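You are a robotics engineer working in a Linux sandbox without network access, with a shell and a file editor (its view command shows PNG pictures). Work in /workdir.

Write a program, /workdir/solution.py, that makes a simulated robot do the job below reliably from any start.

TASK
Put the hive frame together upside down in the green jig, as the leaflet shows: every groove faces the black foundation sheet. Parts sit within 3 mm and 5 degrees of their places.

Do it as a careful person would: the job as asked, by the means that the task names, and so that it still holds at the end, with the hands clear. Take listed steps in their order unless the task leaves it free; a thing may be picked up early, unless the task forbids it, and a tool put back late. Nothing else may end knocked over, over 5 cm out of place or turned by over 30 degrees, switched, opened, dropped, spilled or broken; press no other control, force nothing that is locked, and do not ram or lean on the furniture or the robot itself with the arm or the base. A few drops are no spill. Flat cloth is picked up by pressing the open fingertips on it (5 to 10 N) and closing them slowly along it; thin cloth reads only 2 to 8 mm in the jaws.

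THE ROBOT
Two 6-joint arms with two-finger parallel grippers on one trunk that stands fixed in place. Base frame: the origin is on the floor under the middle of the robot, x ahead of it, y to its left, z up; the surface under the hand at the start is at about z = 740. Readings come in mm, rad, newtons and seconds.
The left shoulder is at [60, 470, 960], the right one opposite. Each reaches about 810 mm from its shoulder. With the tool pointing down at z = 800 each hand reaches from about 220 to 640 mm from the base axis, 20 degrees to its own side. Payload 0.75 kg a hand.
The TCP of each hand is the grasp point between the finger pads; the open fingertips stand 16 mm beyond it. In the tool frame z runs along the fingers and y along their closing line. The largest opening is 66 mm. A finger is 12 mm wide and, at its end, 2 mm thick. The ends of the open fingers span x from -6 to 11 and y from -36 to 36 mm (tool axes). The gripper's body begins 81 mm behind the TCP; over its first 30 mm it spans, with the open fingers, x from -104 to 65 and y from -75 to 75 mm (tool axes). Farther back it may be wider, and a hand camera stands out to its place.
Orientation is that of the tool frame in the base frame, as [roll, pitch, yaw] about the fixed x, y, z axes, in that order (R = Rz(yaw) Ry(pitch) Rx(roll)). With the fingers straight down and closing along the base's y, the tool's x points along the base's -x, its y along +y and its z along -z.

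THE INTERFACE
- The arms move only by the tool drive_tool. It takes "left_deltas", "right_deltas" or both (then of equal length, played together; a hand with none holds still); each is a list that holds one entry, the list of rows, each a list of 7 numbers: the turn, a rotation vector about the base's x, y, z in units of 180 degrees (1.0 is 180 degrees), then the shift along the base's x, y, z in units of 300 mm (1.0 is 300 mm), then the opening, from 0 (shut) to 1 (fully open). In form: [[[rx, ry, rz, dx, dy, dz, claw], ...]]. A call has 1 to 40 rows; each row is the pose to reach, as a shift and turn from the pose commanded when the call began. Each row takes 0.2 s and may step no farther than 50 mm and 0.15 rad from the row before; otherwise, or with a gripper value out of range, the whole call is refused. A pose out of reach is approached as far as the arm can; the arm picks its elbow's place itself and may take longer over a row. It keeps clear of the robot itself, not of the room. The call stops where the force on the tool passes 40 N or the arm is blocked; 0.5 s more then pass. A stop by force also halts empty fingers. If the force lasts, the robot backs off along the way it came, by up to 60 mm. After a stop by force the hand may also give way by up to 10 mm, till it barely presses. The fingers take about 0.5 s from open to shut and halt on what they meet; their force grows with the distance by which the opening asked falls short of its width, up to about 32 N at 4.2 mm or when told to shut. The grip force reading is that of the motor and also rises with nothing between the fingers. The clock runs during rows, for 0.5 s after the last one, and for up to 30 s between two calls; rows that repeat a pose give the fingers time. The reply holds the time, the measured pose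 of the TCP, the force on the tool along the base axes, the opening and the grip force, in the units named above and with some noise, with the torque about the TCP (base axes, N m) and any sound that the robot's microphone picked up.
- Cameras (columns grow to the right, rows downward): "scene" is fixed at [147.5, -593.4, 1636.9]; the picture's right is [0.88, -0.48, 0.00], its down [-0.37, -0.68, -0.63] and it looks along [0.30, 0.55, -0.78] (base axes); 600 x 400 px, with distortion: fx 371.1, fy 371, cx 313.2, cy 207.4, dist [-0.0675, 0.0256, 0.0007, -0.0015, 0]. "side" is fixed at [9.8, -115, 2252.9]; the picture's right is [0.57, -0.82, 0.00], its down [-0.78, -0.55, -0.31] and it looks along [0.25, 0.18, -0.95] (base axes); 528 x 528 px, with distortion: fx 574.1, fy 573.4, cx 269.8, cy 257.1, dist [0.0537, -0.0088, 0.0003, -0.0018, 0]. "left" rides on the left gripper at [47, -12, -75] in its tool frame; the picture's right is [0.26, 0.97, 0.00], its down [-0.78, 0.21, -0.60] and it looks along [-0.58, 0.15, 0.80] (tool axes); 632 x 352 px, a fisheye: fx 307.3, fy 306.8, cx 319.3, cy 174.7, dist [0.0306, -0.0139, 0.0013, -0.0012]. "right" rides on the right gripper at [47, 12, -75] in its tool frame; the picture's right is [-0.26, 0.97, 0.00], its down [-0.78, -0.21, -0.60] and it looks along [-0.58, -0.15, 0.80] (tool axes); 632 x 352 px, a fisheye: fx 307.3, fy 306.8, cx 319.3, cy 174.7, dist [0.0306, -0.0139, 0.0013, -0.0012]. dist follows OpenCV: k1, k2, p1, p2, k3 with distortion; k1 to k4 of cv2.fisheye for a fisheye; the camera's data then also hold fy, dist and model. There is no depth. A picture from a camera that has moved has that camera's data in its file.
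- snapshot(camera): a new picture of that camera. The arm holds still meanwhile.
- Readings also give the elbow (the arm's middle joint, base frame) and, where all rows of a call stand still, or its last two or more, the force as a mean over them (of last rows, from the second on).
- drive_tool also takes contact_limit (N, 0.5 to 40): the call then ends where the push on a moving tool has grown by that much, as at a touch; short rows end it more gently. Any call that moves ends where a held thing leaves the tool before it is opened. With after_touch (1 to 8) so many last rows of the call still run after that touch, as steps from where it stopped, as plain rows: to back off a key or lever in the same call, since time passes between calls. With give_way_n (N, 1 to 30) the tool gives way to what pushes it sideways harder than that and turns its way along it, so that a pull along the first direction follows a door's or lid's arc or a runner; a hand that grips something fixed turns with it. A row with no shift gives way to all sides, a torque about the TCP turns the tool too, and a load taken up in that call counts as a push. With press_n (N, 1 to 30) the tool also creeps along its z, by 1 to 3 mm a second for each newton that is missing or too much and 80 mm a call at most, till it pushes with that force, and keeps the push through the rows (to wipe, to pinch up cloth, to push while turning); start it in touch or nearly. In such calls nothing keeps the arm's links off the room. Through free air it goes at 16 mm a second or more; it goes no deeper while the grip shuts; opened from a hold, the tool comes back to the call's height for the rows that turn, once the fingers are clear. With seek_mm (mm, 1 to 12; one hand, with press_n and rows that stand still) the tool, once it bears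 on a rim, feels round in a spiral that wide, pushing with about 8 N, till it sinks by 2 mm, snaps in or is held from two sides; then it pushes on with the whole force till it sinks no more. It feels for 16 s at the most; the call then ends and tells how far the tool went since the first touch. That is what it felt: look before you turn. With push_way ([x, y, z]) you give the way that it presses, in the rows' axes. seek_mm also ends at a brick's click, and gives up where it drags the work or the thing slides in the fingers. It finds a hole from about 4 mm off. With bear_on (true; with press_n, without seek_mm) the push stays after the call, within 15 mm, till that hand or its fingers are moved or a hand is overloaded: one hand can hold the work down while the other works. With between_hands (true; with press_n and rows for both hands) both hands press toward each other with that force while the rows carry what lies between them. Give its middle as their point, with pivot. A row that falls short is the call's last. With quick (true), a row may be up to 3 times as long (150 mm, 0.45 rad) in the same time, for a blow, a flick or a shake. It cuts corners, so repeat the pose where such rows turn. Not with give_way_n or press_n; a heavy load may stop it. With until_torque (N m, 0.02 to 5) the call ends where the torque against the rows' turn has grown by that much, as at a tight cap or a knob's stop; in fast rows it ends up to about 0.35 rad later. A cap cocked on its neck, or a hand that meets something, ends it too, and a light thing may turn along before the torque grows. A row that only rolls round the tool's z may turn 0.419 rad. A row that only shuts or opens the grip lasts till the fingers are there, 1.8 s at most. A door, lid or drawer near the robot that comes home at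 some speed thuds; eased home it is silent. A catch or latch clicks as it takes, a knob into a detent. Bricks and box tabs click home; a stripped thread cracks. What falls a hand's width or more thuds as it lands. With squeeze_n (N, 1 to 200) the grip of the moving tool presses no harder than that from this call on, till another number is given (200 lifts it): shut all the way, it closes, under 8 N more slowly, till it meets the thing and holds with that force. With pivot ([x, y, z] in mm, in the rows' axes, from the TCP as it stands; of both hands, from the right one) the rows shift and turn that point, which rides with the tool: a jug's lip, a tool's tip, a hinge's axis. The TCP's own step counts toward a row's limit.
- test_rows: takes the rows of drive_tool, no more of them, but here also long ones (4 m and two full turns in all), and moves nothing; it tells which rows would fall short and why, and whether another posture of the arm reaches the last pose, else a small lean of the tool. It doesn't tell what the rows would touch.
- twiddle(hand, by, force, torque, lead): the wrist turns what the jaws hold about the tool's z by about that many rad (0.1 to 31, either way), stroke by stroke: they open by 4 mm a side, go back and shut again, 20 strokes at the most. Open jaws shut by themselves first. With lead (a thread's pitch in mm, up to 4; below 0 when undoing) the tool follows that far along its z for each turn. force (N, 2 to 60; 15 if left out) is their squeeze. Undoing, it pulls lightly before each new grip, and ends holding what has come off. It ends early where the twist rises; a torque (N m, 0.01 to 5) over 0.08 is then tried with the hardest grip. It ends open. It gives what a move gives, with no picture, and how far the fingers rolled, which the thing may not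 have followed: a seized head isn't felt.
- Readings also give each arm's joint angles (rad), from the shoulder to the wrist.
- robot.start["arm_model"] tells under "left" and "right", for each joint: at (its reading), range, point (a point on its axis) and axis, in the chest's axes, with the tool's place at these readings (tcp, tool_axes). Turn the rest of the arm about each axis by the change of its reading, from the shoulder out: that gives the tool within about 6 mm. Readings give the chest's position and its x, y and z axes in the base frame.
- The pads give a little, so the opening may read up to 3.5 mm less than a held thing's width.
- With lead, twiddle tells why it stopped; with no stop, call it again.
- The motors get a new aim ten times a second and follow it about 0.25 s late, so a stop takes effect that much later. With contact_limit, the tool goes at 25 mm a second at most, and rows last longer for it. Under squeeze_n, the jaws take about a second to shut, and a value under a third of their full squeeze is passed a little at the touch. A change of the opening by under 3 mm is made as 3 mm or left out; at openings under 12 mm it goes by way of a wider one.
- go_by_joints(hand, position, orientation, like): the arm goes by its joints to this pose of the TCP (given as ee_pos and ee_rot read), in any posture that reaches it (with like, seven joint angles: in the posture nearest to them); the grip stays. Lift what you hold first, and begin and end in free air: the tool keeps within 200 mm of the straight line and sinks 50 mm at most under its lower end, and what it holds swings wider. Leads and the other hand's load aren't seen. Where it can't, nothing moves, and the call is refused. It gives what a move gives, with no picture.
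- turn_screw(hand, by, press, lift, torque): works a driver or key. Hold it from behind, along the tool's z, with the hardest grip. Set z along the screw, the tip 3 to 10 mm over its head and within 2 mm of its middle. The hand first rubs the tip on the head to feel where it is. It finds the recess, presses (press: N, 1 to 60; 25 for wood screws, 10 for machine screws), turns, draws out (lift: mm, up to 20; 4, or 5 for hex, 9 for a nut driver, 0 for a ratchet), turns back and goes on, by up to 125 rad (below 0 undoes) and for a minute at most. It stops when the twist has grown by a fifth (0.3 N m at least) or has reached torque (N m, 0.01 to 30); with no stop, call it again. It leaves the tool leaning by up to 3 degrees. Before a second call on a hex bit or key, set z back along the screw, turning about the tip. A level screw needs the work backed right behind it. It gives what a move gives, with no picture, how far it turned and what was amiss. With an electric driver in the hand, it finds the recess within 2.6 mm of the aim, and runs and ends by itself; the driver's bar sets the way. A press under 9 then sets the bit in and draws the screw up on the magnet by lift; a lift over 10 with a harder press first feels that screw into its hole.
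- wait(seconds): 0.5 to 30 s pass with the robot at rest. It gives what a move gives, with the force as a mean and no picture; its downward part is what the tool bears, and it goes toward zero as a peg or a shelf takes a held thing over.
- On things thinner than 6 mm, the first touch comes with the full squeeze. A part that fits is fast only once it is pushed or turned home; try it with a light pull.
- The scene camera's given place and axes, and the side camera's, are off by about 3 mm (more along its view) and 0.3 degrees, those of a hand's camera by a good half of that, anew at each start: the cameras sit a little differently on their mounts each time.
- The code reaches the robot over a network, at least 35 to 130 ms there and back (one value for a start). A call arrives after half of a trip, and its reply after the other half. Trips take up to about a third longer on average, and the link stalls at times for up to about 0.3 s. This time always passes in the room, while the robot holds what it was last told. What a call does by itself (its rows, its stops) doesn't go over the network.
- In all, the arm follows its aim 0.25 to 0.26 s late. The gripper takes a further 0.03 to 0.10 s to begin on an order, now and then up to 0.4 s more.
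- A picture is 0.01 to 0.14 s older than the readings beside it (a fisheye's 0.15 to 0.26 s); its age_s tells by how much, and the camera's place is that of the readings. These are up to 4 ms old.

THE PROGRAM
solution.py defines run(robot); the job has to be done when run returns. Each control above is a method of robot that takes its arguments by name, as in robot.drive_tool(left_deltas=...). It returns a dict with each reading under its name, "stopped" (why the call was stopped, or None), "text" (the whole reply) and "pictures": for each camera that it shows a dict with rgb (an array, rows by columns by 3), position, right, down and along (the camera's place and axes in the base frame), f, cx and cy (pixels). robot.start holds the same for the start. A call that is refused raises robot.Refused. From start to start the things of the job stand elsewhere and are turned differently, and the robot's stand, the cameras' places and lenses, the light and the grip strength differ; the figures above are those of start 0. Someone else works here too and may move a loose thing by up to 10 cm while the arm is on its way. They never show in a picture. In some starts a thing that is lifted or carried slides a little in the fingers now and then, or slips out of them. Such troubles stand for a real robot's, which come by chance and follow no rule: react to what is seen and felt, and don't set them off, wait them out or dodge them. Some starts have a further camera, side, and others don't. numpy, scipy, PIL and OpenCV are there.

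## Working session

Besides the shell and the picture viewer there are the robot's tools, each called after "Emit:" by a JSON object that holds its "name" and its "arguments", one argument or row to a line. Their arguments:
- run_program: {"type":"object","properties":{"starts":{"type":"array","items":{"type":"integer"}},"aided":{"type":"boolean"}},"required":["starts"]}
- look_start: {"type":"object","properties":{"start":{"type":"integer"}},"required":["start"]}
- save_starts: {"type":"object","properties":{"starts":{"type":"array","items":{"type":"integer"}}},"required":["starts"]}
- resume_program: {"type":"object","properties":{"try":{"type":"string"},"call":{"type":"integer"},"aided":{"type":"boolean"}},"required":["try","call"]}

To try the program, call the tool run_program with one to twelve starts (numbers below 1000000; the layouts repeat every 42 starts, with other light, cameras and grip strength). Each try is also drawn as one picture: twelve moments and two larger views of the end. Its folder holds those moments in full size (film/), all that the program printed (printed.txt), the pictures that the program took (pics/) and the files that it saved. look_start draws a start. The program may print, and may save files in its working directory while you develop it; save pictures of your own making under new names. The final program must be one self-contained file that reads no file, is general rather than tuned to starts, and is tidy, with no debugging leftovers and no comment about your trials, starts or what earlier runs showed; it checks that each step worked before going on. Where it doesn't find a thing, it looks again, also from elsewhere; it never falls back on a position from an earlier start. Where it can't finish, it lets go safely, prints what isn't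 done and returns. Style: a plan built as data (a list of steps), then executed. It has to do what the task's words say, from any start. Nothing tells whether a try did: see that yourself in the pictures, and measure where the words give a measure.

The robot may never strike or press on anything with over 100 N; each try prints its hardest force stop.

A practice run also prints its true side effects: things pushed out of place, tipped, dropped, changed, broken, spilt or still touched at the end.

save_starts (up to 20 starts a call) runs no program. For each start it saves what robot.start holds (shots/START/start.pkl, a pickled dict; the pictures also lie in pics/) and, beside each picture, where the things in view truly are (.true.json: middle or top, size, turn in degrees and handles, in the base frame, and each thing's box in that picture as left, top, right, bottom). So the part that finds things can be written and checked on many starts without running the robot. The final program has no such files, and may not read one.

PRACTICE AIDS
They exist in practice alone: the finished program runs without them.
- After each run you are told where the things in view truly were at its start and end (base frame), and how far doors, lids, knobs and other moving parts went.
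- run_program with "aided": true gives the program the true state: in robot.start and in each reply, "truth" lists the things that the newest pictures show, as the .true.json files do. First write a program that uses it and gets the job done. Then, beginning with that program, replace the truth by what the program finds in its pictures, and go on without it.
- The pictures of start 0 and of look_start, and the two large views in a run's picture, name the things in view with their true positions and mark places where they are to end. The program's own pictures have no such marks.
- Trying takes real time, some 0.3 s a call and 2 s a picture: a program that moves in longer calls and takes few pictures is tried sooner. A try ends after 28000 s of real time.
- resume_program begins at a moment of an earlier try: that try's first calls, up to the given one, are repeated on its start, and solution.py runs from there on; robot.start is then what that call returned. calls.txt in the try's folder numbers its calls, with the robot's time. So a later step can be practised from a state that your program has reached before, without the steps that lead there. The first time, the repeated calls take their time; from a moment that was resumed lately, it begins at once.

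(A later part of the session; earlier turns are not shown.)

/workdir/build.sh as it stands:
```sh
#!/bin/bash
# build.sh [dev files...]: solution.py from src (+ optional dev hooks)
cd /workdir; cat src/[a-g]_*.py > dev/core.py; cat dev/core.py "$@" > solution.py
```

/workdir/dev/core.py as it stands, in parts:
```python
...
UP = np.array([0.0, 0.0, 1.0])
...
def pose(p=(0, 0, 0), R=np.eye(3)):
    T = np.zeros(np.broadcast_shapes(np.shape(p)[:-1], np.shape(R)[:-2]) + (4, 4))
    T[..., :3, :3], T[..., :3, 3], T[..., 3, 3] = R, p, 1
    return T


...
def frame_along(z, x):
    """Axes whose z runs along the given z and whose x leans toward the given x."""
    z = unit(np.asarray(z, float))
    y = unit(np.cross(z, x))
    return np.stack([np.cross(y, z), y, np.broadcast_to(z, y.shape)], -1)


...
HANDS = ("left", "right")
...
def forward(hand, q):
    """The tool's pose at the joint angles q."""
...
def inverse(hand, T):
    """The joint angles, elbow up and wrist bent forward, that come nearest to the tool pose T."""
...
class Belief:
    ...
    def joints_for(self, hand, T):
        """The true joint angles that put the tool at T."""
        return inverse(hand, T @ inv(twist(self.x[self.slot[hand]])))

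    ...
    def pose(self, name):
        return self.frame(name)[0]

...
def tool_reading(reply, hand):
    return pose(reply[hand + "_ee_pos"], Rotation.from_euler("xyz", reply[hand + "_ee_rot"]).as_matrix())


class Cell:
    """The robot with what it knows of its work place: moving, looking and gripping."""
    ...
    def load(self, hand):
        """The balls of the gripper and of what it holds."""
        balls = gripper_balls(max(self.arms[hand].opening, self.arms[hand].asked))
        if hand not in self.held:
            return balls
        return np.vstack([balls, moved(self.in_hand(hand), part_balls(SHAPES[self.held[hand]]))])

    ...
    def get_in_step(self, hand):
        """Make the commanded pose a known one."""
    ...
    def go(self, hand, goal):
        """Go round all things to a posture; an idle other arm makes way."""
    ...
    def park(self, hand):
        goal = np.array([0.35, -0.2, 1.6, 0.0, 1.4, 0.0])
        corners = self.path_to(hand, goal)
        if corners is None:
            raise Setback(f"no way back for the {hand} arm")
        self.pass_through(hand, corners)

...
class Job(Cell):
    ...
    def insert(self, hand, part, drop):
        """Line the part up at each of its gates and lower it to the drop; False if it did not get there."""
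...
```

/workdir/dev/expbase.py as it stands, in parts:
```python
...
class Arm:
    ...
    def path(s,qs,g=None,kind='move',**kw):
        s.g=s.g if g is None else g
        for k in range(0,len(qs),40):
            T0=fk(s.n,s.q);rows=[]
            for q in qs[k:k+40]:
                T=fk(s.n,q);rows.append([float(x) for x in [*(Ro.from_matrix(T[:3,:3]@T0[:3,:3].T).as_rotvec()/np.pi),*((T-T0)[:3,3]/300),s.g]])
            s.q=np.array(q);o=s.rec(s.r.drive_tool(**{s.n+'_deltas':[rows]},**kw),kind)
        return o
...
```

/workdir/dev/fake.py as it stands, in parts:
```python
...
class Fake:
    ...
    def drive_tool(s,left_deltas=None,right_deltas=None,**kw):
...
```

```bash
cd /workdir && python3 - <<'EOF'
import pickle,numpy as np
np.set_printoptions(precision=1,suppress=True,linewidth=200,formatter={'float':lambda x:f'{x:5.1f}'})
O=pickle.load(open('runs/013_start0/out.pkl','rb'))
for z,mode,k,it,off,w,d,way in O:
    if k<3: print(z,mode,k,it,off,w,d,way if it==0 and k==0 else '')
for z in dict.fromkeys(o[0] for o in O):
  for mode in('joint','shift'):
    S=[o for o in O if o[0]==z and o[1]==mode]
    print(z,mode,[np.sqrt(np.mean([o[4]**2 for o in S if o[3]==it and (o[2] or it)],0)) for it in range(4)],np.sqrt(np.mean([o[5]**2 for o in S if o[2]],0)))
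EOF
```

```text
(0.1, 0.6, -0.8) joint 0 0 [  1.4  -0.9  -1.4] [ -1.2  -0.9  -1.4] [ -2.0  12.8  -2.8  -5.8   3.7   0.8] [  0.0   1.0   1.0   1.0  -1.0  -1.0]
(0.1, 0.6, -0.8) joint 0 1 [ -0.8  -0.7  -4.8] [ -4.0   6.9  -8.0] [ -2.0  11.8  13.3  -4.4  -5.8   3.5] 
(0.1, 0.6, -0.8) joint 0 2 [  1.5   1.0   7.3] [  1.4  -3.9   0.7] [ -2.7  13.9 -12.3  -5.2   9.0   0.3] 
(0.1, 0.6, -0.8) joint 0 3 [ -0.9  -0.5  -5.5] [ -4.6   2.9  -2.0] [ -1.9  16.8  -2.5  -6.9   3.9   2.0] 
(0.1, 0.6, -0.8) joint 1 0 [ -1.9   1.4   2.3] [  6.2  -1.9   4.7] [  0.2   8.9   7.4   0.2  -0.9  -4.8] 
(0.1, 0.6, -0.8) joint 1 1 [  0.2   0.8   2.8] [  6.5  -6.1   5.5] [  1.8   8.8  -1.3  -3.9   3.2  -1.0] 
(0.1, 0.6, -0.8) joint 1 2 [  0.1  -0.2  -0.4] [  3.9  -3.3   5.4] [  1.6  12.5  -8.1  -6.3   9.2   3.0] 
(0.1, 0.6, -0.8) joint 1 3 [  0.4  -0.5  -0.7] [  4.2  -1.6  -0.3] [  1.0  11.2  -3.3  -6.5   4.7   6.7] 
(0.1, 0.6, -0.8) joint 2 0 [ -0.8  -1.3  -2.2] [ -0.1   1.6   2.0] [ -0.5   5.0  15.7  -1.4  -3.4  -3.1] 
(0.1, 0.6, -0.8) joint 2 1 [  0.5  -0.9   0.4] [ -0.5  -0.7  -5.8] [ -0.6  -3.1  29.6  -4.4 -13.8   0.3] 
(0.1, 0.6, -0.8) joint 2 2 [  1.7   0.6   3.0] [ -0.9  -3.1  -2.6] [ -1.4   8.3  -2.2  -9.0   4.5   6.7] 
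(0.1, 0.6, -0.8) joint 2 3 [ -1.9  -0.4  -5.6] [ -1.7   4.3  -0.2] [ -1.5   7.1  18.1  -1.2  -5.3  -2.8] 
(0.1, 0.6, -0.8) shift 0 0 [ -2.2   1.6   0.8] [  1.9  -2.3   1.8] [  4.2   1.7  12.5  -3.5  -4.0  -0.3] [  0.0   1.0   1.0   1.0  -1.0  -1.0]
(0.1, 0.6, -0.8) shift 0 1 [  0.1   0.1  -0.7] [  0.2  -0.4   3.0] [  4.1   5.8   6.2  -4.6   0.8   1.1] 
(0.1, 0.6, -0.8) shift 0 2 [ -0.0  -0.3  -0.5] [ -1.7   0.7   1.6] [  4.2   6.2   6.4  -6.4   1.2   3.3] 
(0.1, 0.6, -0.8) shift 0 3 [  0.4  -0.0   1.4] [  0.2  -0.4   1.0] [  3.6   5.3   4.3  -5.8   2.1   3.8] 
(0.1, 0.6, -0.8) shift 1 0 [ -0.6   0.5  -0.6] [ -0.7   2.0  -0.2] [  4.8   6.4   3.9  -6.1   2.6   5.8] 
(0.1, 0.6, -0.8) shift 1 1 [  1.4  -0.4  -0.0] [ -1.0   0.4  -1.4] [  3.3  10.9  -4.5  -7.8   5.2   7.1] 
(0.1, 0.6, -0.8) shift 1 2 [  0.2  -1.7  -3.1] [ -4.1   5.8  -2.8] [  0.7  12.0   2.4  -6.3   4.2   5.0] 
(0.1, 0.6, -0.8) shift 1 3 [  0.6  -0.9  -0.6] [ -5.9   6.9  -6.2] [ -0.5  11.5   4.7  -7.9   3.4   7.2] 
(0.1, 0.6, -0.8) shift 2 0 [  1.4   0.3   2.6] [  6.2  -3.9   2.0] [ -2.7  13.4  -5.0  -3.5   6.3   3.5] 
(0.1, 0.6, -0.8) shift 2 1 [ -0.8   0.1  -2.4] [  4.3  -3.5   2.0] [ -1.4  11.7   5.4  -3.7  -0.7   0.9] 
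(0.1, 0.6, -0.8) shift 2 2 [ -0.9  -0.4   0.3] [  2.7  -0.8   0.8] [ -0.9   7.8  10.9  -4.5  -0.2   3.4] 
(0.1, 0.6, -0.8) shift 2 3 [ -0.1   1.8   2.5] [  7.8  -6.5   2.2] [  1.2   6.2   8.0  -3.2  -3.3   2.4] 
(1, 0, -0.6) joint 0 0 [ -1.9   0.6  -0.0] [  1.9   1.8   0.5] [  3.0   3.6   3.6   6.8   0.7   1.1] [  0.0   1.0   1.0  -1.0  -1.0   1.0]
(1, 0, -0.6) joint 0 1 [  1.8   0.2  -1.0] [  2.0  -0.2   3.5] [  0.1   8.5  -0.3   0.2  -3.7   3.8] 
(1, 0, -0.6) joint 0 2 [  0.5  -2.1  -0.6] [  0.5  -0.2  -2.1] [ -2.1   8.6   2.0  -1.0  -0.5   6.7] 
(1, 0, -0.6) joint 0 3 [  0.1  -0.5   0.8] [ -0.6   1.8  -3.9] [ -2.7   6.8   0.9   6.1   0.7  -1.0] 
(1, 0, -0.6) joint 1 0 [ -0.8   1.0   1.1] [ -0.0  -0.7  -1.7] [  0.5   5.9  -1.5  10.8   5.5  -4.2] 
(1, 0, -0.6) joint 1 1 [ -0.7   2.8  -0.2] [  2.6  -0.7   5.6] [  3.3   7.6  -4.0   9.7   0.7  -3.9] 
(1, 0, -0.6) joint 1 2 [  0.6  -0.4  -1.2] [ -0.0   0.3   9.3] [  1.2   9.2  -3.2   6.6  -3.5  -5.3] 
(1, 0, -0.6) joint 1 3 [  0.5  -1.6   0.5] [  4.1  -1.7   1.2] [ -0.2   8.1  -1.8   4.8   0.6   3.3] 
(1, 0, -0.6) joint 2 0 [ -0.3  -0.7   0.7] [ -5.7   0.2   1.5] [ -0.1   5.6  -0.1   6.6   2.4  -4.2] 
(1, 0, -0.6) joint 2 1 [ -0.1  -0.9  -1.1] [ -6.7  -3.8   0.8] [ -0.2   6.4   5.2  -6.3   3.0   9.0] 
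(1, 0, -0.6) joint 2 2 [ -1.2   0.8   0.5] [ -4.6   3.2   1.3] [  1.1   3.3   4.2   9.0   2.0  -3.0] 
(1, 0, -0.6) joint 2 3 [  0.2   1.6   0.1] [ -5.7  -3.8   2.5] [  4.1   7.4   0.7  -1.6   5.4   5.5] 
(1, 0, -0.6) shift 0 0 [ -1.4   0.5  -0.1] [  0.8  -4.0   0.4] [  3.3   5.5   4.5  -4.7   2.8  10.8] [  0.0   1.0   1.0  -1.0  -1.0   1.0]
(1, 0, -0.6) shift 0 1 [  0.4  -0.9  -0.8] [ -0.8   0.9  -0.2] [  1.0   5.8   3.5   3.2   1.0   2.1] 
(1, 0, -0.6) shift 0 2 [  0.7  -0.8   0.2] [ -3.4   4.9  -2.5] [ -0.9   6.2  -0.8  14.3   2.4 -11.0] 
(1, 0, -0.6) shift 0 3 [  1.0  -0.9   1.2] [ -1.8   2.9  -5.9] [ -2.9   5.2  -2.4  14.5   3.8 -10.7] 
(1, 0, -0.6) shift 1 0 [ -0.2  -0.4   1.5] [  1.5  -5.2  -2.3] [ -1.9   2.1   1.1   7.2   7.1  -1.8] 
(1, 0, -0.6) shift 1 1 [ -0.9   1.0  -1.4] [  0.0  -3.2  -2.9] [  0.9   5.4  -1.0  10.4   9.8  -3.1] 
(1, 0, -0.6) shift 1 2 [ -1.2   2.2  -0.2] [  1.5  -3.2   7.7] [  2.9   3.9   2.7   4.3   1.7  -0.1] 
(1, 0, -0.6) shift 1 3 [ -0.8   0.8  -0.5] [  1.5  -3.2   5.7] [  5.7   5.6   1.3   5.7   5.6   1.5] 
(1, 0, -0.6) shift 2 0 [  0.7  -0.5   1.0] [  0.4   2.8  -1.6] [  3.7   4.4  -2.0  15.1   5.1  -8.6] 
(1, 0, -0.6) shift 2 1 [  0.9  -0.8  -1.0] [  0.4   2.8  -2.6] [  1.4   6.7  -2.3  12.2   3.6  -5.8] 
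(1, 0, -0.6) shift 2 2 [  0.5  -1.5   0.3] [  0.4   1.8  -7.6] [ -0.2   5.9  -1.3  11.6   6.7  -3.3] 
(1, 0, -0.6) shift 2 3 [  0.5  -0.2  -0.2] [  0.4   1.8  -7.6] [ -1.4   6.9  -2.2  11.0   5.7  -3.4] 
(0, 1, -0.3) joint 0 0 [ -0.3  -0.8  -0.7] [  1.4  -0.3  -4.5] [ -0.0   2.7   5.9   3.0  -7.5  -7.0] [  0.0   1.0   1.0   1.0   1.0  -1.0]
(0, 1, -0.3) joint 0 1 [  0.8   1.1   1.1] [ -0.6   2.9   1.2] [ -0.7   6.0  -6.3 -11.3  -4.3  10.0] 
(0, 1, -0.3) joint 0 2 [ -0.4   0.5   0.3] [ -2.6   0.2   1.5] [  1.3   4.2  -6.1 -12.7  -7.8  10.1] 
(0, 1, -0.3) joint 0 3 [ -0.5  -0.1  -1.1] [ -0.6  -2.4  -0.2] [  2.2   4.7  -0.8  -3.7  -8.3  -1.8] 
(0, 1, -0.3) joint 1 0 [ -1.0   1.1  -0.6] [  2.2   2.9   1.2] [  4.9   6.9  -0.5   1.0  -7.2  -3.5] 
(0, 1, -0.3) joint 1 1 [ -1.4  -0.4   1.0] [ -0.7   4.8   3.9] [  5.6   1.8   2.0  -5.9  -7.2   4.1] 
(0, 1, -0.3) joint 1 2 [ -0.0  -0.6   0.1] [ -0.7   5.3   5.8] [  4.0   1.4   2.2  -8.6  -4.3   5.4] 
(0, 1, -0.3) joint 1 3 [  1.9  -0.3   0.5] [  2.3   4.3   4.0] [  1.1   3.7  -2.0  -7.3  -2.3   4.8] 
(0, 1, -0.3) joint 2 0 [  0.4  -1.5  -1.5] [  2.3  -1.0  -3.4] [ -1.6   4.7   4.6   1.7  -0.5  -7.5] 
(0, 1, -0.3) joint 2 1 [  0.6   0.1   1.3] [  0.3  -1.8  -6.3] [ -1.1   1.8   2.8  -1.6  -5.3  -1.6] 
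(0, 1, -0.3) joint 2 2 [ -0.7   0.5  -0.3] [ -3.5   4.9  -3.3] [ -0.1   2.8  -0.7 -10.4  -4.8  11.7] 
(0, 1, -0.3) joint 2 3 [ -0.1   1.1   1.0] [ -2.7  -1.2  -2.4] [  2.3   2.1  -2.9  -9.4  -7.3   7.9] 
(0, 1, -0.3) shift 0 0 [ -0.1  -0.9   1.1] [ -1.9   1.0   1.9] [ -2.0   1.2  -1.8 -13.9  -4.2   9.6] [  0.0   1.0   1.0   1.0   1.0  -1.0]
(0, 1, -0.3) shift 0 1 [  0.6   0.1  -0.9] [  0.1   1.0  -3.1] [ -1.5   3.0   0.3  -4.7  -6.7   2.4] 
(0, 1, -0.3) shift 0 2 [ -0.1   0.6  -0.1] [ -1.9   1.9  -1.3] [ -0.5   4.2  -3.1  -9.5  -7.2   7.7] 
(0, 1, -0.3) shift 0 3 [ -0.6   0.6   0.8] [  0.1   1.0   1.9] [  0.5   3.9  -4.5 -10.1  -4.9   7.9] 
(0, 1, -0.3) shift 1 0 [  0.4  -1.2  -1.1] [  1.1  -2.5  -5.0] [ -1.1   3.2   2.4  -1.0  -6.4  -3.9] 
(0, 1, -0.3) shift 1 1 [  0.3  -0.3   0.6] [  1.1  -1.9  -3.1] [ -2.8   3.0   0.2  -5.6  -3.9   0.3] 
(0, 1, -0.3) shift 1 2 [  0.3  -0.0  -0.5] [  1.1  -2.5  -5.0] [ -2.8   3.8   0.8  -2.9  -5.2  -2.5] 
(0, 1, -0.3) shift 1 3 [ -0.7  -0.7   0.1] [  1.1  -2.2  -4.1] [ -3.6   1.6   4.5  -3.2  -3.6  -3.6] 
(0, 1, -0.3) shift 2 0 [ -0.5   1.5  -0.6] [ -2.4   0.7  -1.8] [  0.7   2.7   3.1  -1.6  -9.6  -1.9] 
(0, 1, -0.3) shift 2 1 [ -1.5   1.2   0.6] [ -2.3   1.3   2.2] [  4.1   1.7   2.1  -3.5  -9.3   1.1] 
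(0, 1, -0.3) shift 2 2 [  0.1  -1.3  -0.4] [ -2.3   1.3   4.2] [  1.0   1.5   4.1  -5.9  -5.1  -0.3] 
(0, 1, -0.3) shift 2 3 [  2.1  -0.5   0.3] [ -2.3   2.4  -1.0] [ -1.5   2.5   1.0  -5.8  -7.2   3.2] 
(0.1, 0.6, -0.8) joint [array([  1.3,   1.5,   2.2]), array([  0.6,   0.7,   2.6]), array([  1.1,   0.8,   4.0]), array([  1.0,   0.5,   3.9])] [  3.0   5.3   4.2]
(0.1, 0.6, -0.8) shift [array([  1.3,   1.8,   1.6]), array([  0.8,   0.5,   1.9]), array([  0.8,   0.8,   2.0]), array([  0.4,   1.1,   1.3])] [  4.3   3.8   5.1]
(1, 0, -0.6) joint [array([  0.8,   1.2,   0.7]), array([  0.9,   1.5,   0.8]), array([  0.8,   1.1,   1.0]), array([  0.6,   1.2,   0.8])] [  3.6   4.5   3.7]
(1, 0, -0.6) shift [array([  0.8,   0.8,   1.1]), array([  0.6,   0.8,   1.0]), array([  0.7,   1.5,   1.0]), array([  0.8,   0.8,   0.7])] [  1.1   3.2   5.0]
(0, 1, -0.3) joint [array([  0.6,   1.0,   0.9]), array([  1.0,   0.8,   1.2]), array([  0.6,   0.4,   0.4]), array([  1.0,   0.7,   0.9])] [  2.5   2.9   3.5]
(0, 1, -0.3) shift [array([  0.5,   1.2,   0.7]), array([  0.8,   0.8,   0.6]), array([  0.8,   0.8,   0.4]), array([  1.0,   0.6,   0.7])] [  1.6   1.5   3.7]
```

```bash
cd /workdir && cat > dev/exp9.py <<'EOF'

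import pickle
def run(robot):
    c=Cell(robot);c.surveyed=True;rng=np.random.default_rng(2);out=[]
    for h in HANDS: c.get_in_step(h)
    c.park("left");h="right";arm=c.arms[h]
    T0=pose((560,-120,900),frame_along((1,0,-.6),UP))
    c.go(h,c.belief.joints_for(h,T0));C=[forward(h,arm.command)]
    def call(kind,rows):
        rows=np.array(rows,float)
        o=robot.drive_tool(right_deltas=[[[*(r[:3]/np.pi).tolist(),*(r[3:]/300).tolist(),1.0] for r in rows]])
        C[0]=pose(C[0][:3,3]+rows[-1,3:],Rotation.from_rotvec(rows[-1,:3]).as_matrix()@C[0][:3,:3])
        out.append((kind,C[0],tool_reading(o,h),o['right_joint angles']))
    d=np.array([0,0,0,-10,8,18.]);z=np.zeros(6)
    for k in range(6): call('same',[d,d,d/2,z,z])
    for k in range(8):
        e=np.r_[0,0,0,rng.uniform(-1,1,3)];call('offs',[d,d,d/2,e,e])
    for k in range(8):
        s=rng.uniform(1,2);call('len',[d*s,d*s,d*s/2,z,z])
    for k in range(8):
        w=np.r_[rng.uniform(-.03,.03,3),0,0,0];call('rot',[w+d,w+d,d,d/2,z,z])
    for k in range(8):
        e=np.r_[0,0,0,rng.uniform(-1,1,3)];call('slow',[d,d]+[e+d*t for t in np.linspace(1,0,20)]+[e])
    for k in range(8):
        e=np.r_[0,0,0,rng.uniform(-1,1,3)];call('jump',[e+d,e+d,e,e,e])
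    for k in range(8):
        e=np.r_[0,0,0,rng.uniform(-1,1,3)];call('hold',[e+d,e+d,e+d/2]+[e]*10)
    for k in range(14): call('down3',[[0,0,0,0,0,-3.]])
    call('up',[[0,0,0,0,0,42.]]*2)
    for k in range(8): call('down8',[[0,0,0,0,0,-8.]])
    pickle.dump(out,open("out.pkl","wb"))
EOF
./build.sh dev/exp9.py; cat > dev/t2.py <<'EOF'
import sys,pickle;sys.path.insert(0,'/workdir/dev')
from core import *
np.set_printoptions(precision=1,suppress=True,linewidth=200,formatter={'float':lambda x:f'{x:5.1f}'})
O=pickle.load(open(sys.argv[1]+'/out.pkl','rb'))
for kind,C,R,j in O:
    print(f'{kind:6}',(R-C)[:3,3],Rotation.from_matrix(R[:3,:3]@C[:3,:3].T).as_rotvec()*1e3,(inverse('right',R)-inverse('right',C))*1e3,j[2],C[:3,3])
EOF
```

```text
(no output)
```

Emit:
{"name": "run_program", "arguments": {
  "starts": [0],
  "aided": true
}}

```text
start 0: the program ran to its end; ended at 157 s after 81 calls; force stops 0; side effects: none; picture: runs/014_start0/film.png
truly, at the start (base frame, mm): frame top bar middle [455.0, -320.0, 769.0], turned -102.0 degrees; frame end bar middle [540.0, 299.0, 829.0], turned -106.0 degrees; frame end bar middle [512.0, 203.0, 829.0], turned -106.0 degrees; foundation sheet middle [588.0, 233.0, 820.0], turned -106.0 degrees; frame bottom bar middle [513.0, -332.0, 765.0], turned -102.0 degrees; bar rest middle [484.0, -326.0, 750.0], turned -102.0 degrees
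truly, at the end (base frame, mm): frame top bar middle [455.0, -320.0, 769.0], turned -102.0 degrees; frame end bar middle [540.0, 299.0, 829.0], turned -106.0 degrees; frame end bar middle [512.0, 203.0, 829.0], turned -106.0 degrees; foundation sheet middle [588.0, 233.0, 820.0], turned -106.0 degrees; frame bottom bar middle [513.0, -332.0, 765.0], turned -102.0 degrees; bar rest middle [484.0, -326.0, 750.0], turned -102.0 degrees; hive frame leaflet middle [797.0, 43.0, 873.0], turned -83.0 degrees; frame parts rack middle [555.0, 243.0, 761.0], turned -106.0 degrees
```

```bash
cd /workdir && python3 dev/t2.py runs/014_start0
```

```text
same   [ -2.8  -2.6  -8.3] [-13.3  16.3  -3.7] [  0.9   6.6   9.3  10.2   3.3  -7.0] 0.0 [561.9 -121.9 904.2]
same   [ -2.3  -2.5  -6.1] [ -9.6  12.4  -6.7] [  1.1   4.4   7.3   9.5   5.9  -4.2] 0.0 [561.9 -121.9 904.2]
same   [ -2.5  -2.2  -9.5] [-13.8  18.3  -4.5] [  1.0  10.5   5.4  13.7   3.9  -9.7] 0.0 [561.9 -121.9 904.2]
same   [ -1.3  -1.4  -7.2] [ -9.6  13.4  -6.7] [  1.0  10.6  -0.7  13.2   5.9  -8.3] 0.0 [561.9 -121.9 904.2]
same   [ -1.4  -0.9  -4.7] [ -4.9   7.4  -6.0] [  2.0   6.2   1.7   5.7   5.6   0.4] 0.0 [561.9 -121.9 904.2]
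same   [ -0.7  -2.1  -5.6] [ -6.4   9.4  -4.6] [ -1.2   6.4   3.6   4.9   1.7  -1.4] 0.0 [561.9 -121.9 904.2]
offs   [ -1.0  -1.1  -6.5] [ -8.5  11.4  -5.0] [  0.6  10.1  -1.1  10.3   4.3  -6.7] 0.0 [561.5 -122.3 904.8]
offs   [ -1.2  -0.5  -5.5] [ -6.4   9.4  -4.6] [  1.7   8.7  -1.2   8.9   4.5  -4.5] 0.0 [560.7 -122.1 905.3]
offs   [ -0.7  -0.9  -5.9] [ -6.4   9.4  -4.6] [  0.4   9.5  -0.9   7.2   3.3  -3.2] 0.0 [560.0 -123.0 904.8]
offs   [ -1.9  -0.9  -4.1] [ -4.9   7.4  -5.0] [  2.4   3.8   4.0   5.6   5.2   0.2] 0.0 [560.3 -122.9 904.1]
offs   [ -2.2  -1.3  -6.5] [-10.1  13.4  -5.6] [  2.2   7.4   2.6  13.3   6.1  -8.7] 0.0 [560.2 -122.6 904.0]
offs   [ -3.0  -1.9  -8.4] [-12.2  14.4  -5.0] [  2.6   8.6   7.5   7.9   5.6  -2.6] 0.0 [560.5 -121.6 904.3]
offs   [ -1.7  -1.7  -5.8] [ -6.4  11.4  -4.6] [  0.4   5.7   4.5   8.3   2.5  -3.0] 0.0 [560.3 -122.2 904.0]
offs   [ -2.3  -1.5  -7.0] [ -9.1  12.4  -1.9] [  1.1   6.3   7.3   5.5   1.2  -2.0] 0.0 [560.3 -121.5 904.6]
len    [ -1.3  -1.1  -5.4] [ -7.4   9.4  -6.3] [  1.5   7.7   0.3   9.1   6.2  -4.4] 0.0 [560.3 -121.5 904.6]
len    [ -1.8  -0.3  -3.4] [ -4.9   7.4  -6.0] [  3.2   4.3   0.1  10.2   7.3  -4.5] 0.0 [560.3 -121.5 904.6]
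len    [ -2.0  -1.2  -3.8] [ -6.4   9.4  -6.6] [  2.3   3.1   2.7  11.8   7.0  -6.4] 0.0 [560.3 -121.5 904.6]
len    [ -1.5  -0.7  -3.9] [ -4.9   9.4  -4.0] [  1.4   4.0   1.3  10.9   3.5  -6.5] 0.0 [560.3 -121.5 904.6]
len    [ -2.0  -1.0  -6.0] [ -9.1  13.4  -3.9] [  1.7   6.7   1.9  13.9   4.1 -10.2] 0.0 [560.3 -121.5 904.6]
len    [ -2.2  -0.3  -5.8] [ -7.5  11.4  -4.3] [  3.2   7.4   1.0  11.4   5.4  -6.0] 0.0 [560.3 -121.5 904.6]
len    [ -2.0  -0.4  -5.3] [ -6.4   9.4  -4.6] [  3.0   6.8   1.6   8.3   5.4  -2.8] 0.0 [560.3 -121.5 904.6]
len    [ -1.2  -0.2  -4.6] [ -4.9   7.4  -6.0] [  2.5   7.9  -1.9   8.1   6.4  -2.3] 0.0 [560.3 -121.5 904.6]
rot    [ -1.6  -0.2  -4.6] [ -8.5   7.4  -3.0] [  2.9   6.8   0.2   6.7   5.9  -5.0] 0.0 [560.3 -121.5 904.6]
rot    [ -2.4   1.3  -4.8] [ -7.4   7.4  -1.3] [  5.7   7.9  -1.1   7.1   6.3  -4.1] 0.0 [560.3 -121.5 904.6]
rot    [ -2.7  -2.6  -9.5] [-15.9  16.3  -4.0] [  1.1   9.7   8.2   8.4   4.5  -6.3] 0.0 [560.3 -121.5 904.6]
rot    [ -0.7  -0.3  -5.5] [ -3.9  11.4  -2.3] [ -0.1   8.3  -1.8  11.2  -0.4  -6.8] 0.0 [560.3 -121.5 904.6]
rot    [ -1.4  -0.6  -4.7] [ -6.5  11.4   0.4] [  0.3   4.4   2.3  10.5  -1.1  -9.5] 0.0 [560.3 -121.5 904.6]
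rot    [ -1.1  -0.2  -4.3] [ -2.8   9.5  -3.6] [  1.1   6.0  -0.8  10.4   1.9  -4.8] 0.0 [560.3 -121.5 904.6]
rot    [ -1.9  -2.4  -7.6] [-10.1  12.4  -0.6] [ -0.9   6.1  10.0   1.4  -1.5   0.1] 0.0 [560.3 -121.5 904.6]
rot    [ -2.4  -3.0  -8.6] [-12.2  13.3  -2.0] [ -0.5   6.6  12.4   0.6   0.3   1.8] 0.0 [560.3 -121.5 904.6]
slow   [ -2.6  -0.9  -6.3] [ -8.5   9.4   1.0] [  2.2   5.1   8.9  -0.2   0.2   2.2] 0.0 [560.5 -120.9 904.4]
slow   [ -2.2  -0.1  -5.4] [ -4.9   7.4  -0.0] [  2.7   5.6   5.6  -0.1   0.7   4.3] 0.0 [559.9 -121.6 903.8]
slow   [ -2.3  -0.3  -5.6] [ -5.9   7.4  -0.7] [  2.9   5.8   6.1  -0.4   1.8   4.5] 0.0 [560.1 -122.4 902.8]
slow   [ -2.7   0.3  -4.5] [ -4.4   6.4  -0.1] [  4.2   3.7   6.4   0.2   2.3   4.7] 0.0 [560.7 -123.2 902.7]
slow   [ -2.5  -0.8  -5.3] [ -5.9   7.4  -0.7] [  2.6   3.9   8.6  -1.2   1.5   5.4] 0.0 [560.7 -122.9 902.7]
slow   [ -2.7  -1.1  -6.1] [ -7.5   9.4   0.7] [  2.0   3.9  10.2  -0.6  -0.2   3.5] 0.0 [561.6 -122.4 902.9]
slow   [ -2.6  -1.7  -7.5] [-11.2  13.3  -0.3] [  1.2   6.1   9.1   5.0   0.5  -3.2] 0.0 [561.8 -122.4 903.8]
slow   [ -2.3  -0.7  -5.7] [ -5.4   7.4   1.1] [  1.9   4.5   9.0  -3.5  -1.1   6.8] 0.0 [561.3 -122.0 903.9]
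jump   [ -1.0  -1.1  -5.4] [ -3.8   6.5  -4.3] [  0.5   7.5   3.0  -0.2   2.3   5.9] 0.0 [560.4 -122.4 904.7]
jump   [ -1.0  -0.9  -6.2] [ -5.9   7.4  -3.7] [  0.9   9.3   2.0   0.6   2.8   3.9] 0.0 [560.9 -123.4 904.3]
jump   [ -1.2  -2.5  -7.3] [ -5.9   7.4  -1.7] [ -1.6   6.7  11.0  -8.8  -2.1  12.9] 0.0 [559.9 -122.8 903.6]
jump   [ -1.5  -2.4  -6.6] [ -5.9   6.4  -3.7] [ -0.5   6.1  10.1  -7.1   1.1  12.2] 0.0 [559.1 -121.8 903.5]
jump   [ -0.7  -2.2  -5.6] [ -5.9   6.4  -3.7] [ -1.3   6.3   6.1  -2.9   1.0   6.1] 0.0 [558.7 -122.7 903.2]
jump   [  0.1  -3.5  -8.1] [ -9.5   9.4  -2.7] [ -4.5  10.1   7.0  -4.8  -2.2   5.3] 0.0 [558.4 -122.6 902.2]
jump   [  0.1  -1.6  -5.7] [ -6.4   6.4  -1.6] [ -2.0   8.7   2.0  -1.8  -0.8   2.3] 0.0 [557.7 -123.2 902.1]
jump   [ -1.0  -0.7  -5.3] [ -5.9   6.4   0.3] [  0.4   6.8   3.9  -1.7  -0.6   3.0] 0.0 [557.3 -123.0 901.7]
hold   [ -2.5  -1.6  -6.5] [ -9.0   9.4   0.1] [  1.4   4.6  10.8  -1.8   0.3   4.0] 0.0 [558.1 -122.1 900.8]
hold   [ -2.6  -1.6  -8.4] [-11.1  12.3  -0.3] [  1.3   8.2   9.3   0.8   0.4   1.7] 0.0 [557.6 -122.0 901.4]
hold   [ -0.6  -1.3  -5.8] [ -6.4   6.4  -0.6] [ -0.9   7.7   4.1  -3.1  -0.9   4.1] 0.0 [556.7 -122.6 901.3]
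hold   [ -2.4  -0.8  -7.5] [ -8.5   9.4   1.0] [  2.1   7.9   8.5  -3.1  -0.3   6.0] 0.0 [557.0 -121.8 902.0]
hold   [ -2.7  -0.5  -6.7] [ -6.4   7.4  -1.6] [  3.6   7.1   8.1  -3.5   2.8   9.3] 0.0 [557.6 -122.7 903.0]
hold   [ -2.0  -0.6  -6.7] [ -7.4   7.4  -1.3] [  2.5   8.3   5.7  -2.5   2.4   6.3] 0.0 [557.8 -123.5 902.5]
hold   [ -2.7  -0.3  -5.7] [ -5.9   6.4  -1.7] [  4.0   5.8   7.1  -2.2   3.7   7.7] 0.0 [558.1 -123.7 902.4]
hold   [ -2.2  -1.5  -6.5] [ -7.4   7.4  -1.3] [  1.4   5.8   9.8  -4.7   1.3   8.3] 0.0 [558.7 -123.1 902.5]
down3  [ -2.4  -1.7  -7.0] [-10.1  11.4  -0.6] [  1.0   5.8   9.0   2.3   0.6  -0.4] 0.0 [558.7 -123.1 899.5]
down3  [ -2.0  -1.0  -5.4] [ -5.9   7.4  -0.7] [  1.5   4.8   7.3  -1.1   0.6   4.4] 0.0 [558.7 -123.1 896.5]
down3  [ -1.7  -0.9  -5.8] [ -5.9   7.4  -0.7] [  1.2   6.4   5.8  -1.4   0.4   4.6] 0.0 [558.7 -123.1 893.5]
down3  [ -1.7  -0.8  -6.1] [ -6.4   7.4  -1.6] [  1.6   7.7   4.6  -0.7   1.7   4.4] 0.0 [558.7 -123.1 890.5]
down3  [ -1.5  -1.0  -5.7] [ -5.9   6.4  -0.7] [  0.9   6.7   5.6  -3.1   0.5   5.8] 0.0 [558.7 -123.1 887.5]
down3  [ -1.6  -0.7  -5.1] [ -6.4   7.4  -1.6] [  1.6   6.3   3.3   2.6   2.0   0.0] 0.0 [558.7 -123.1 884.5]
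down3  [ -1.4  -0.7  -4.8] [ -5.9   5.4  -2.7] [  1.8   6.7   2.6   0.5   3.5   2.7] 0.0 [558.7 -123.1 881.5]
down3  [ -1.2  -0.7  -3.7] [ -2.8   4.5  -0.6] [  0.7   3.7   4.6  -2.2  -0.1   5.2] 0.0 [558.7 -123.1 878.5]
down3  [ -1.3  -0.8  -4.5] [ -4.8   4.4  -0.0] [  0.8   5.2   5.0  -4.1   0.4   5.9] 0.0 [558.7 -123.1 875.5]
down3  [ -1.4  -0.6  -5.2] [ -3.8   4.4  -2.3] [  1.7   7.5   3.4  -3.6   2.4   8.4] 0.0 [558.7 -123.1 872.5]
down3  [ -2.0  -1.2  -4.5] [ -3.8   4.4  -0.3] [  1.2   3.2   9.1  -6.6   0.4  10.3] 0.0 [558.7 -123.1 869.5]
down3  [ -2.2  -1.1  -4.3] [ -5.9   5.4  -0.7] [  2.0   3.1   7.8  -2.2   2.0   4.8] 0.0 [558.7 -123.1 866.5]
down3  [ -1.9  -1.3  -4.5] [ -4.9   5.4   1.0] [  0.6   3.0   8.9  -5.4  -0.9   7.3] 0.0 [558.7 -123.1 863.5]
down3  [ -2.3  -1.6  -5.7] [ -6.9   9.4  -2.4] [  1.3   5.2   6.8   3.4   1.6   0.8] 0.0 [558.7 -123.1 860.5]
up     [ -5.1  -3.8 -26.1] [-29.3  31.7   4.7] [  0.5  32.9  20.5 -11.3  -6.7  14.8] 0.0 [558.7 -123.1 902.5]
down8  [ -4.0  -3.1 -16.1] [-17.7  23.2   1.5] [  0.2  17.2  15.9  -1.5  -4.3   6.0] 0.0 [558.7 -123.1 894.5]
down8  [ -2.9  -2.1  -7.2] [ -8.5  11.4  -0.0] [  0.9   4.5  12.6  -1.2  -1.1   4.7] 0.0 [558.7 -123.1 886.5]
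down8  [ -2.3  -2.2  -7.0] [ -6.4   9.4  -1.6] [  0.2   5.7  10.9  -3.7  -0.6   8.6] 0.0 [558.7 -123.1 878.5]
down8  [ -2.2  -2.1  -6.3] [ -7.5   9.4  -1.3] [  0.3   5.1   9.4  -0.9  -0.0   4.1] 0.0 [558.7 -123.1 870.5]
down8  [ -2.2  -1.9  -6.4] [ -9.5   9.4  -1.7] [  1.0   6.5   7.1   1.5   1.9   0.5] 0.0 [558.7 -123.1 862.5]
down8  [ -2.1  -1.5  -5.4] [ -5.9   7.4   1.3] [  0.4   4.2   9.0  -4.2  -1.7   6.0] 0.0 [558.7 -123.1 854.5]
down8  [ -2.3  -1.7  -6.3] [ -8.5   9.4  -1.0] [  1.1   6.5   6.8   1.3   0.9   1.1] 0.0 [558.7 -123.1 846.5]
down8  [ -2.9  -2.4  -7.1] [ -9.1  11.4   0.1] [  0.5   5.6  10.9  -0.8  -1.1   3.3] 0.0 [558.7 -123.1 838.5]
```

```bash
cd /workdir; ls; ls src dev; wc -l src/*; cat build.sh
```

```text
build.sh
dev
pics
runs
shots
solution.py
src
start0
view
dev:
b1.pkl
b1.py
bundle.py
colstat.py
core.py
dry.py
exp1.py
exp3.py
exp4.py
exp5.py
exp6.py
exp7.py
exp8.py
exp9.py
expbase.py
f1.py
f10.py
f2.py
f3.py
f4.py
f5.py
f6.py
f7.py
f8.py
f9.py
fake.py
g1.py
hooks.py
jigdist.py
jigs.pkl
k1.py
kin.py
mask0.pkl
mkmask.py
models.py
mont.py
ov.py
plot.py
servo.py
showlog.py
summ.py
t.py
t2.py
vis.py

src:
a_geometry.py
b_shapes.py
c_vision.py
d_belief.py
e_plan.py
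f_robot.py
g_job.py
  233 src/a_geometry.py
  243 src/b_shapes.py
  300 src/c_vision.py
  111 src/d_belief.py
  209 src/e_plan.py
  296 src/f_robot.py
  372 src/g_job.py
 1764 total
#!/bin/bash
# build.sh [dev files...]: solution.py from src (+ optional dev hooks)
cd /workdir; cat src/[a-g]_*.py > dev/core.py; cat dev/core.py "$@" > solution.py
```

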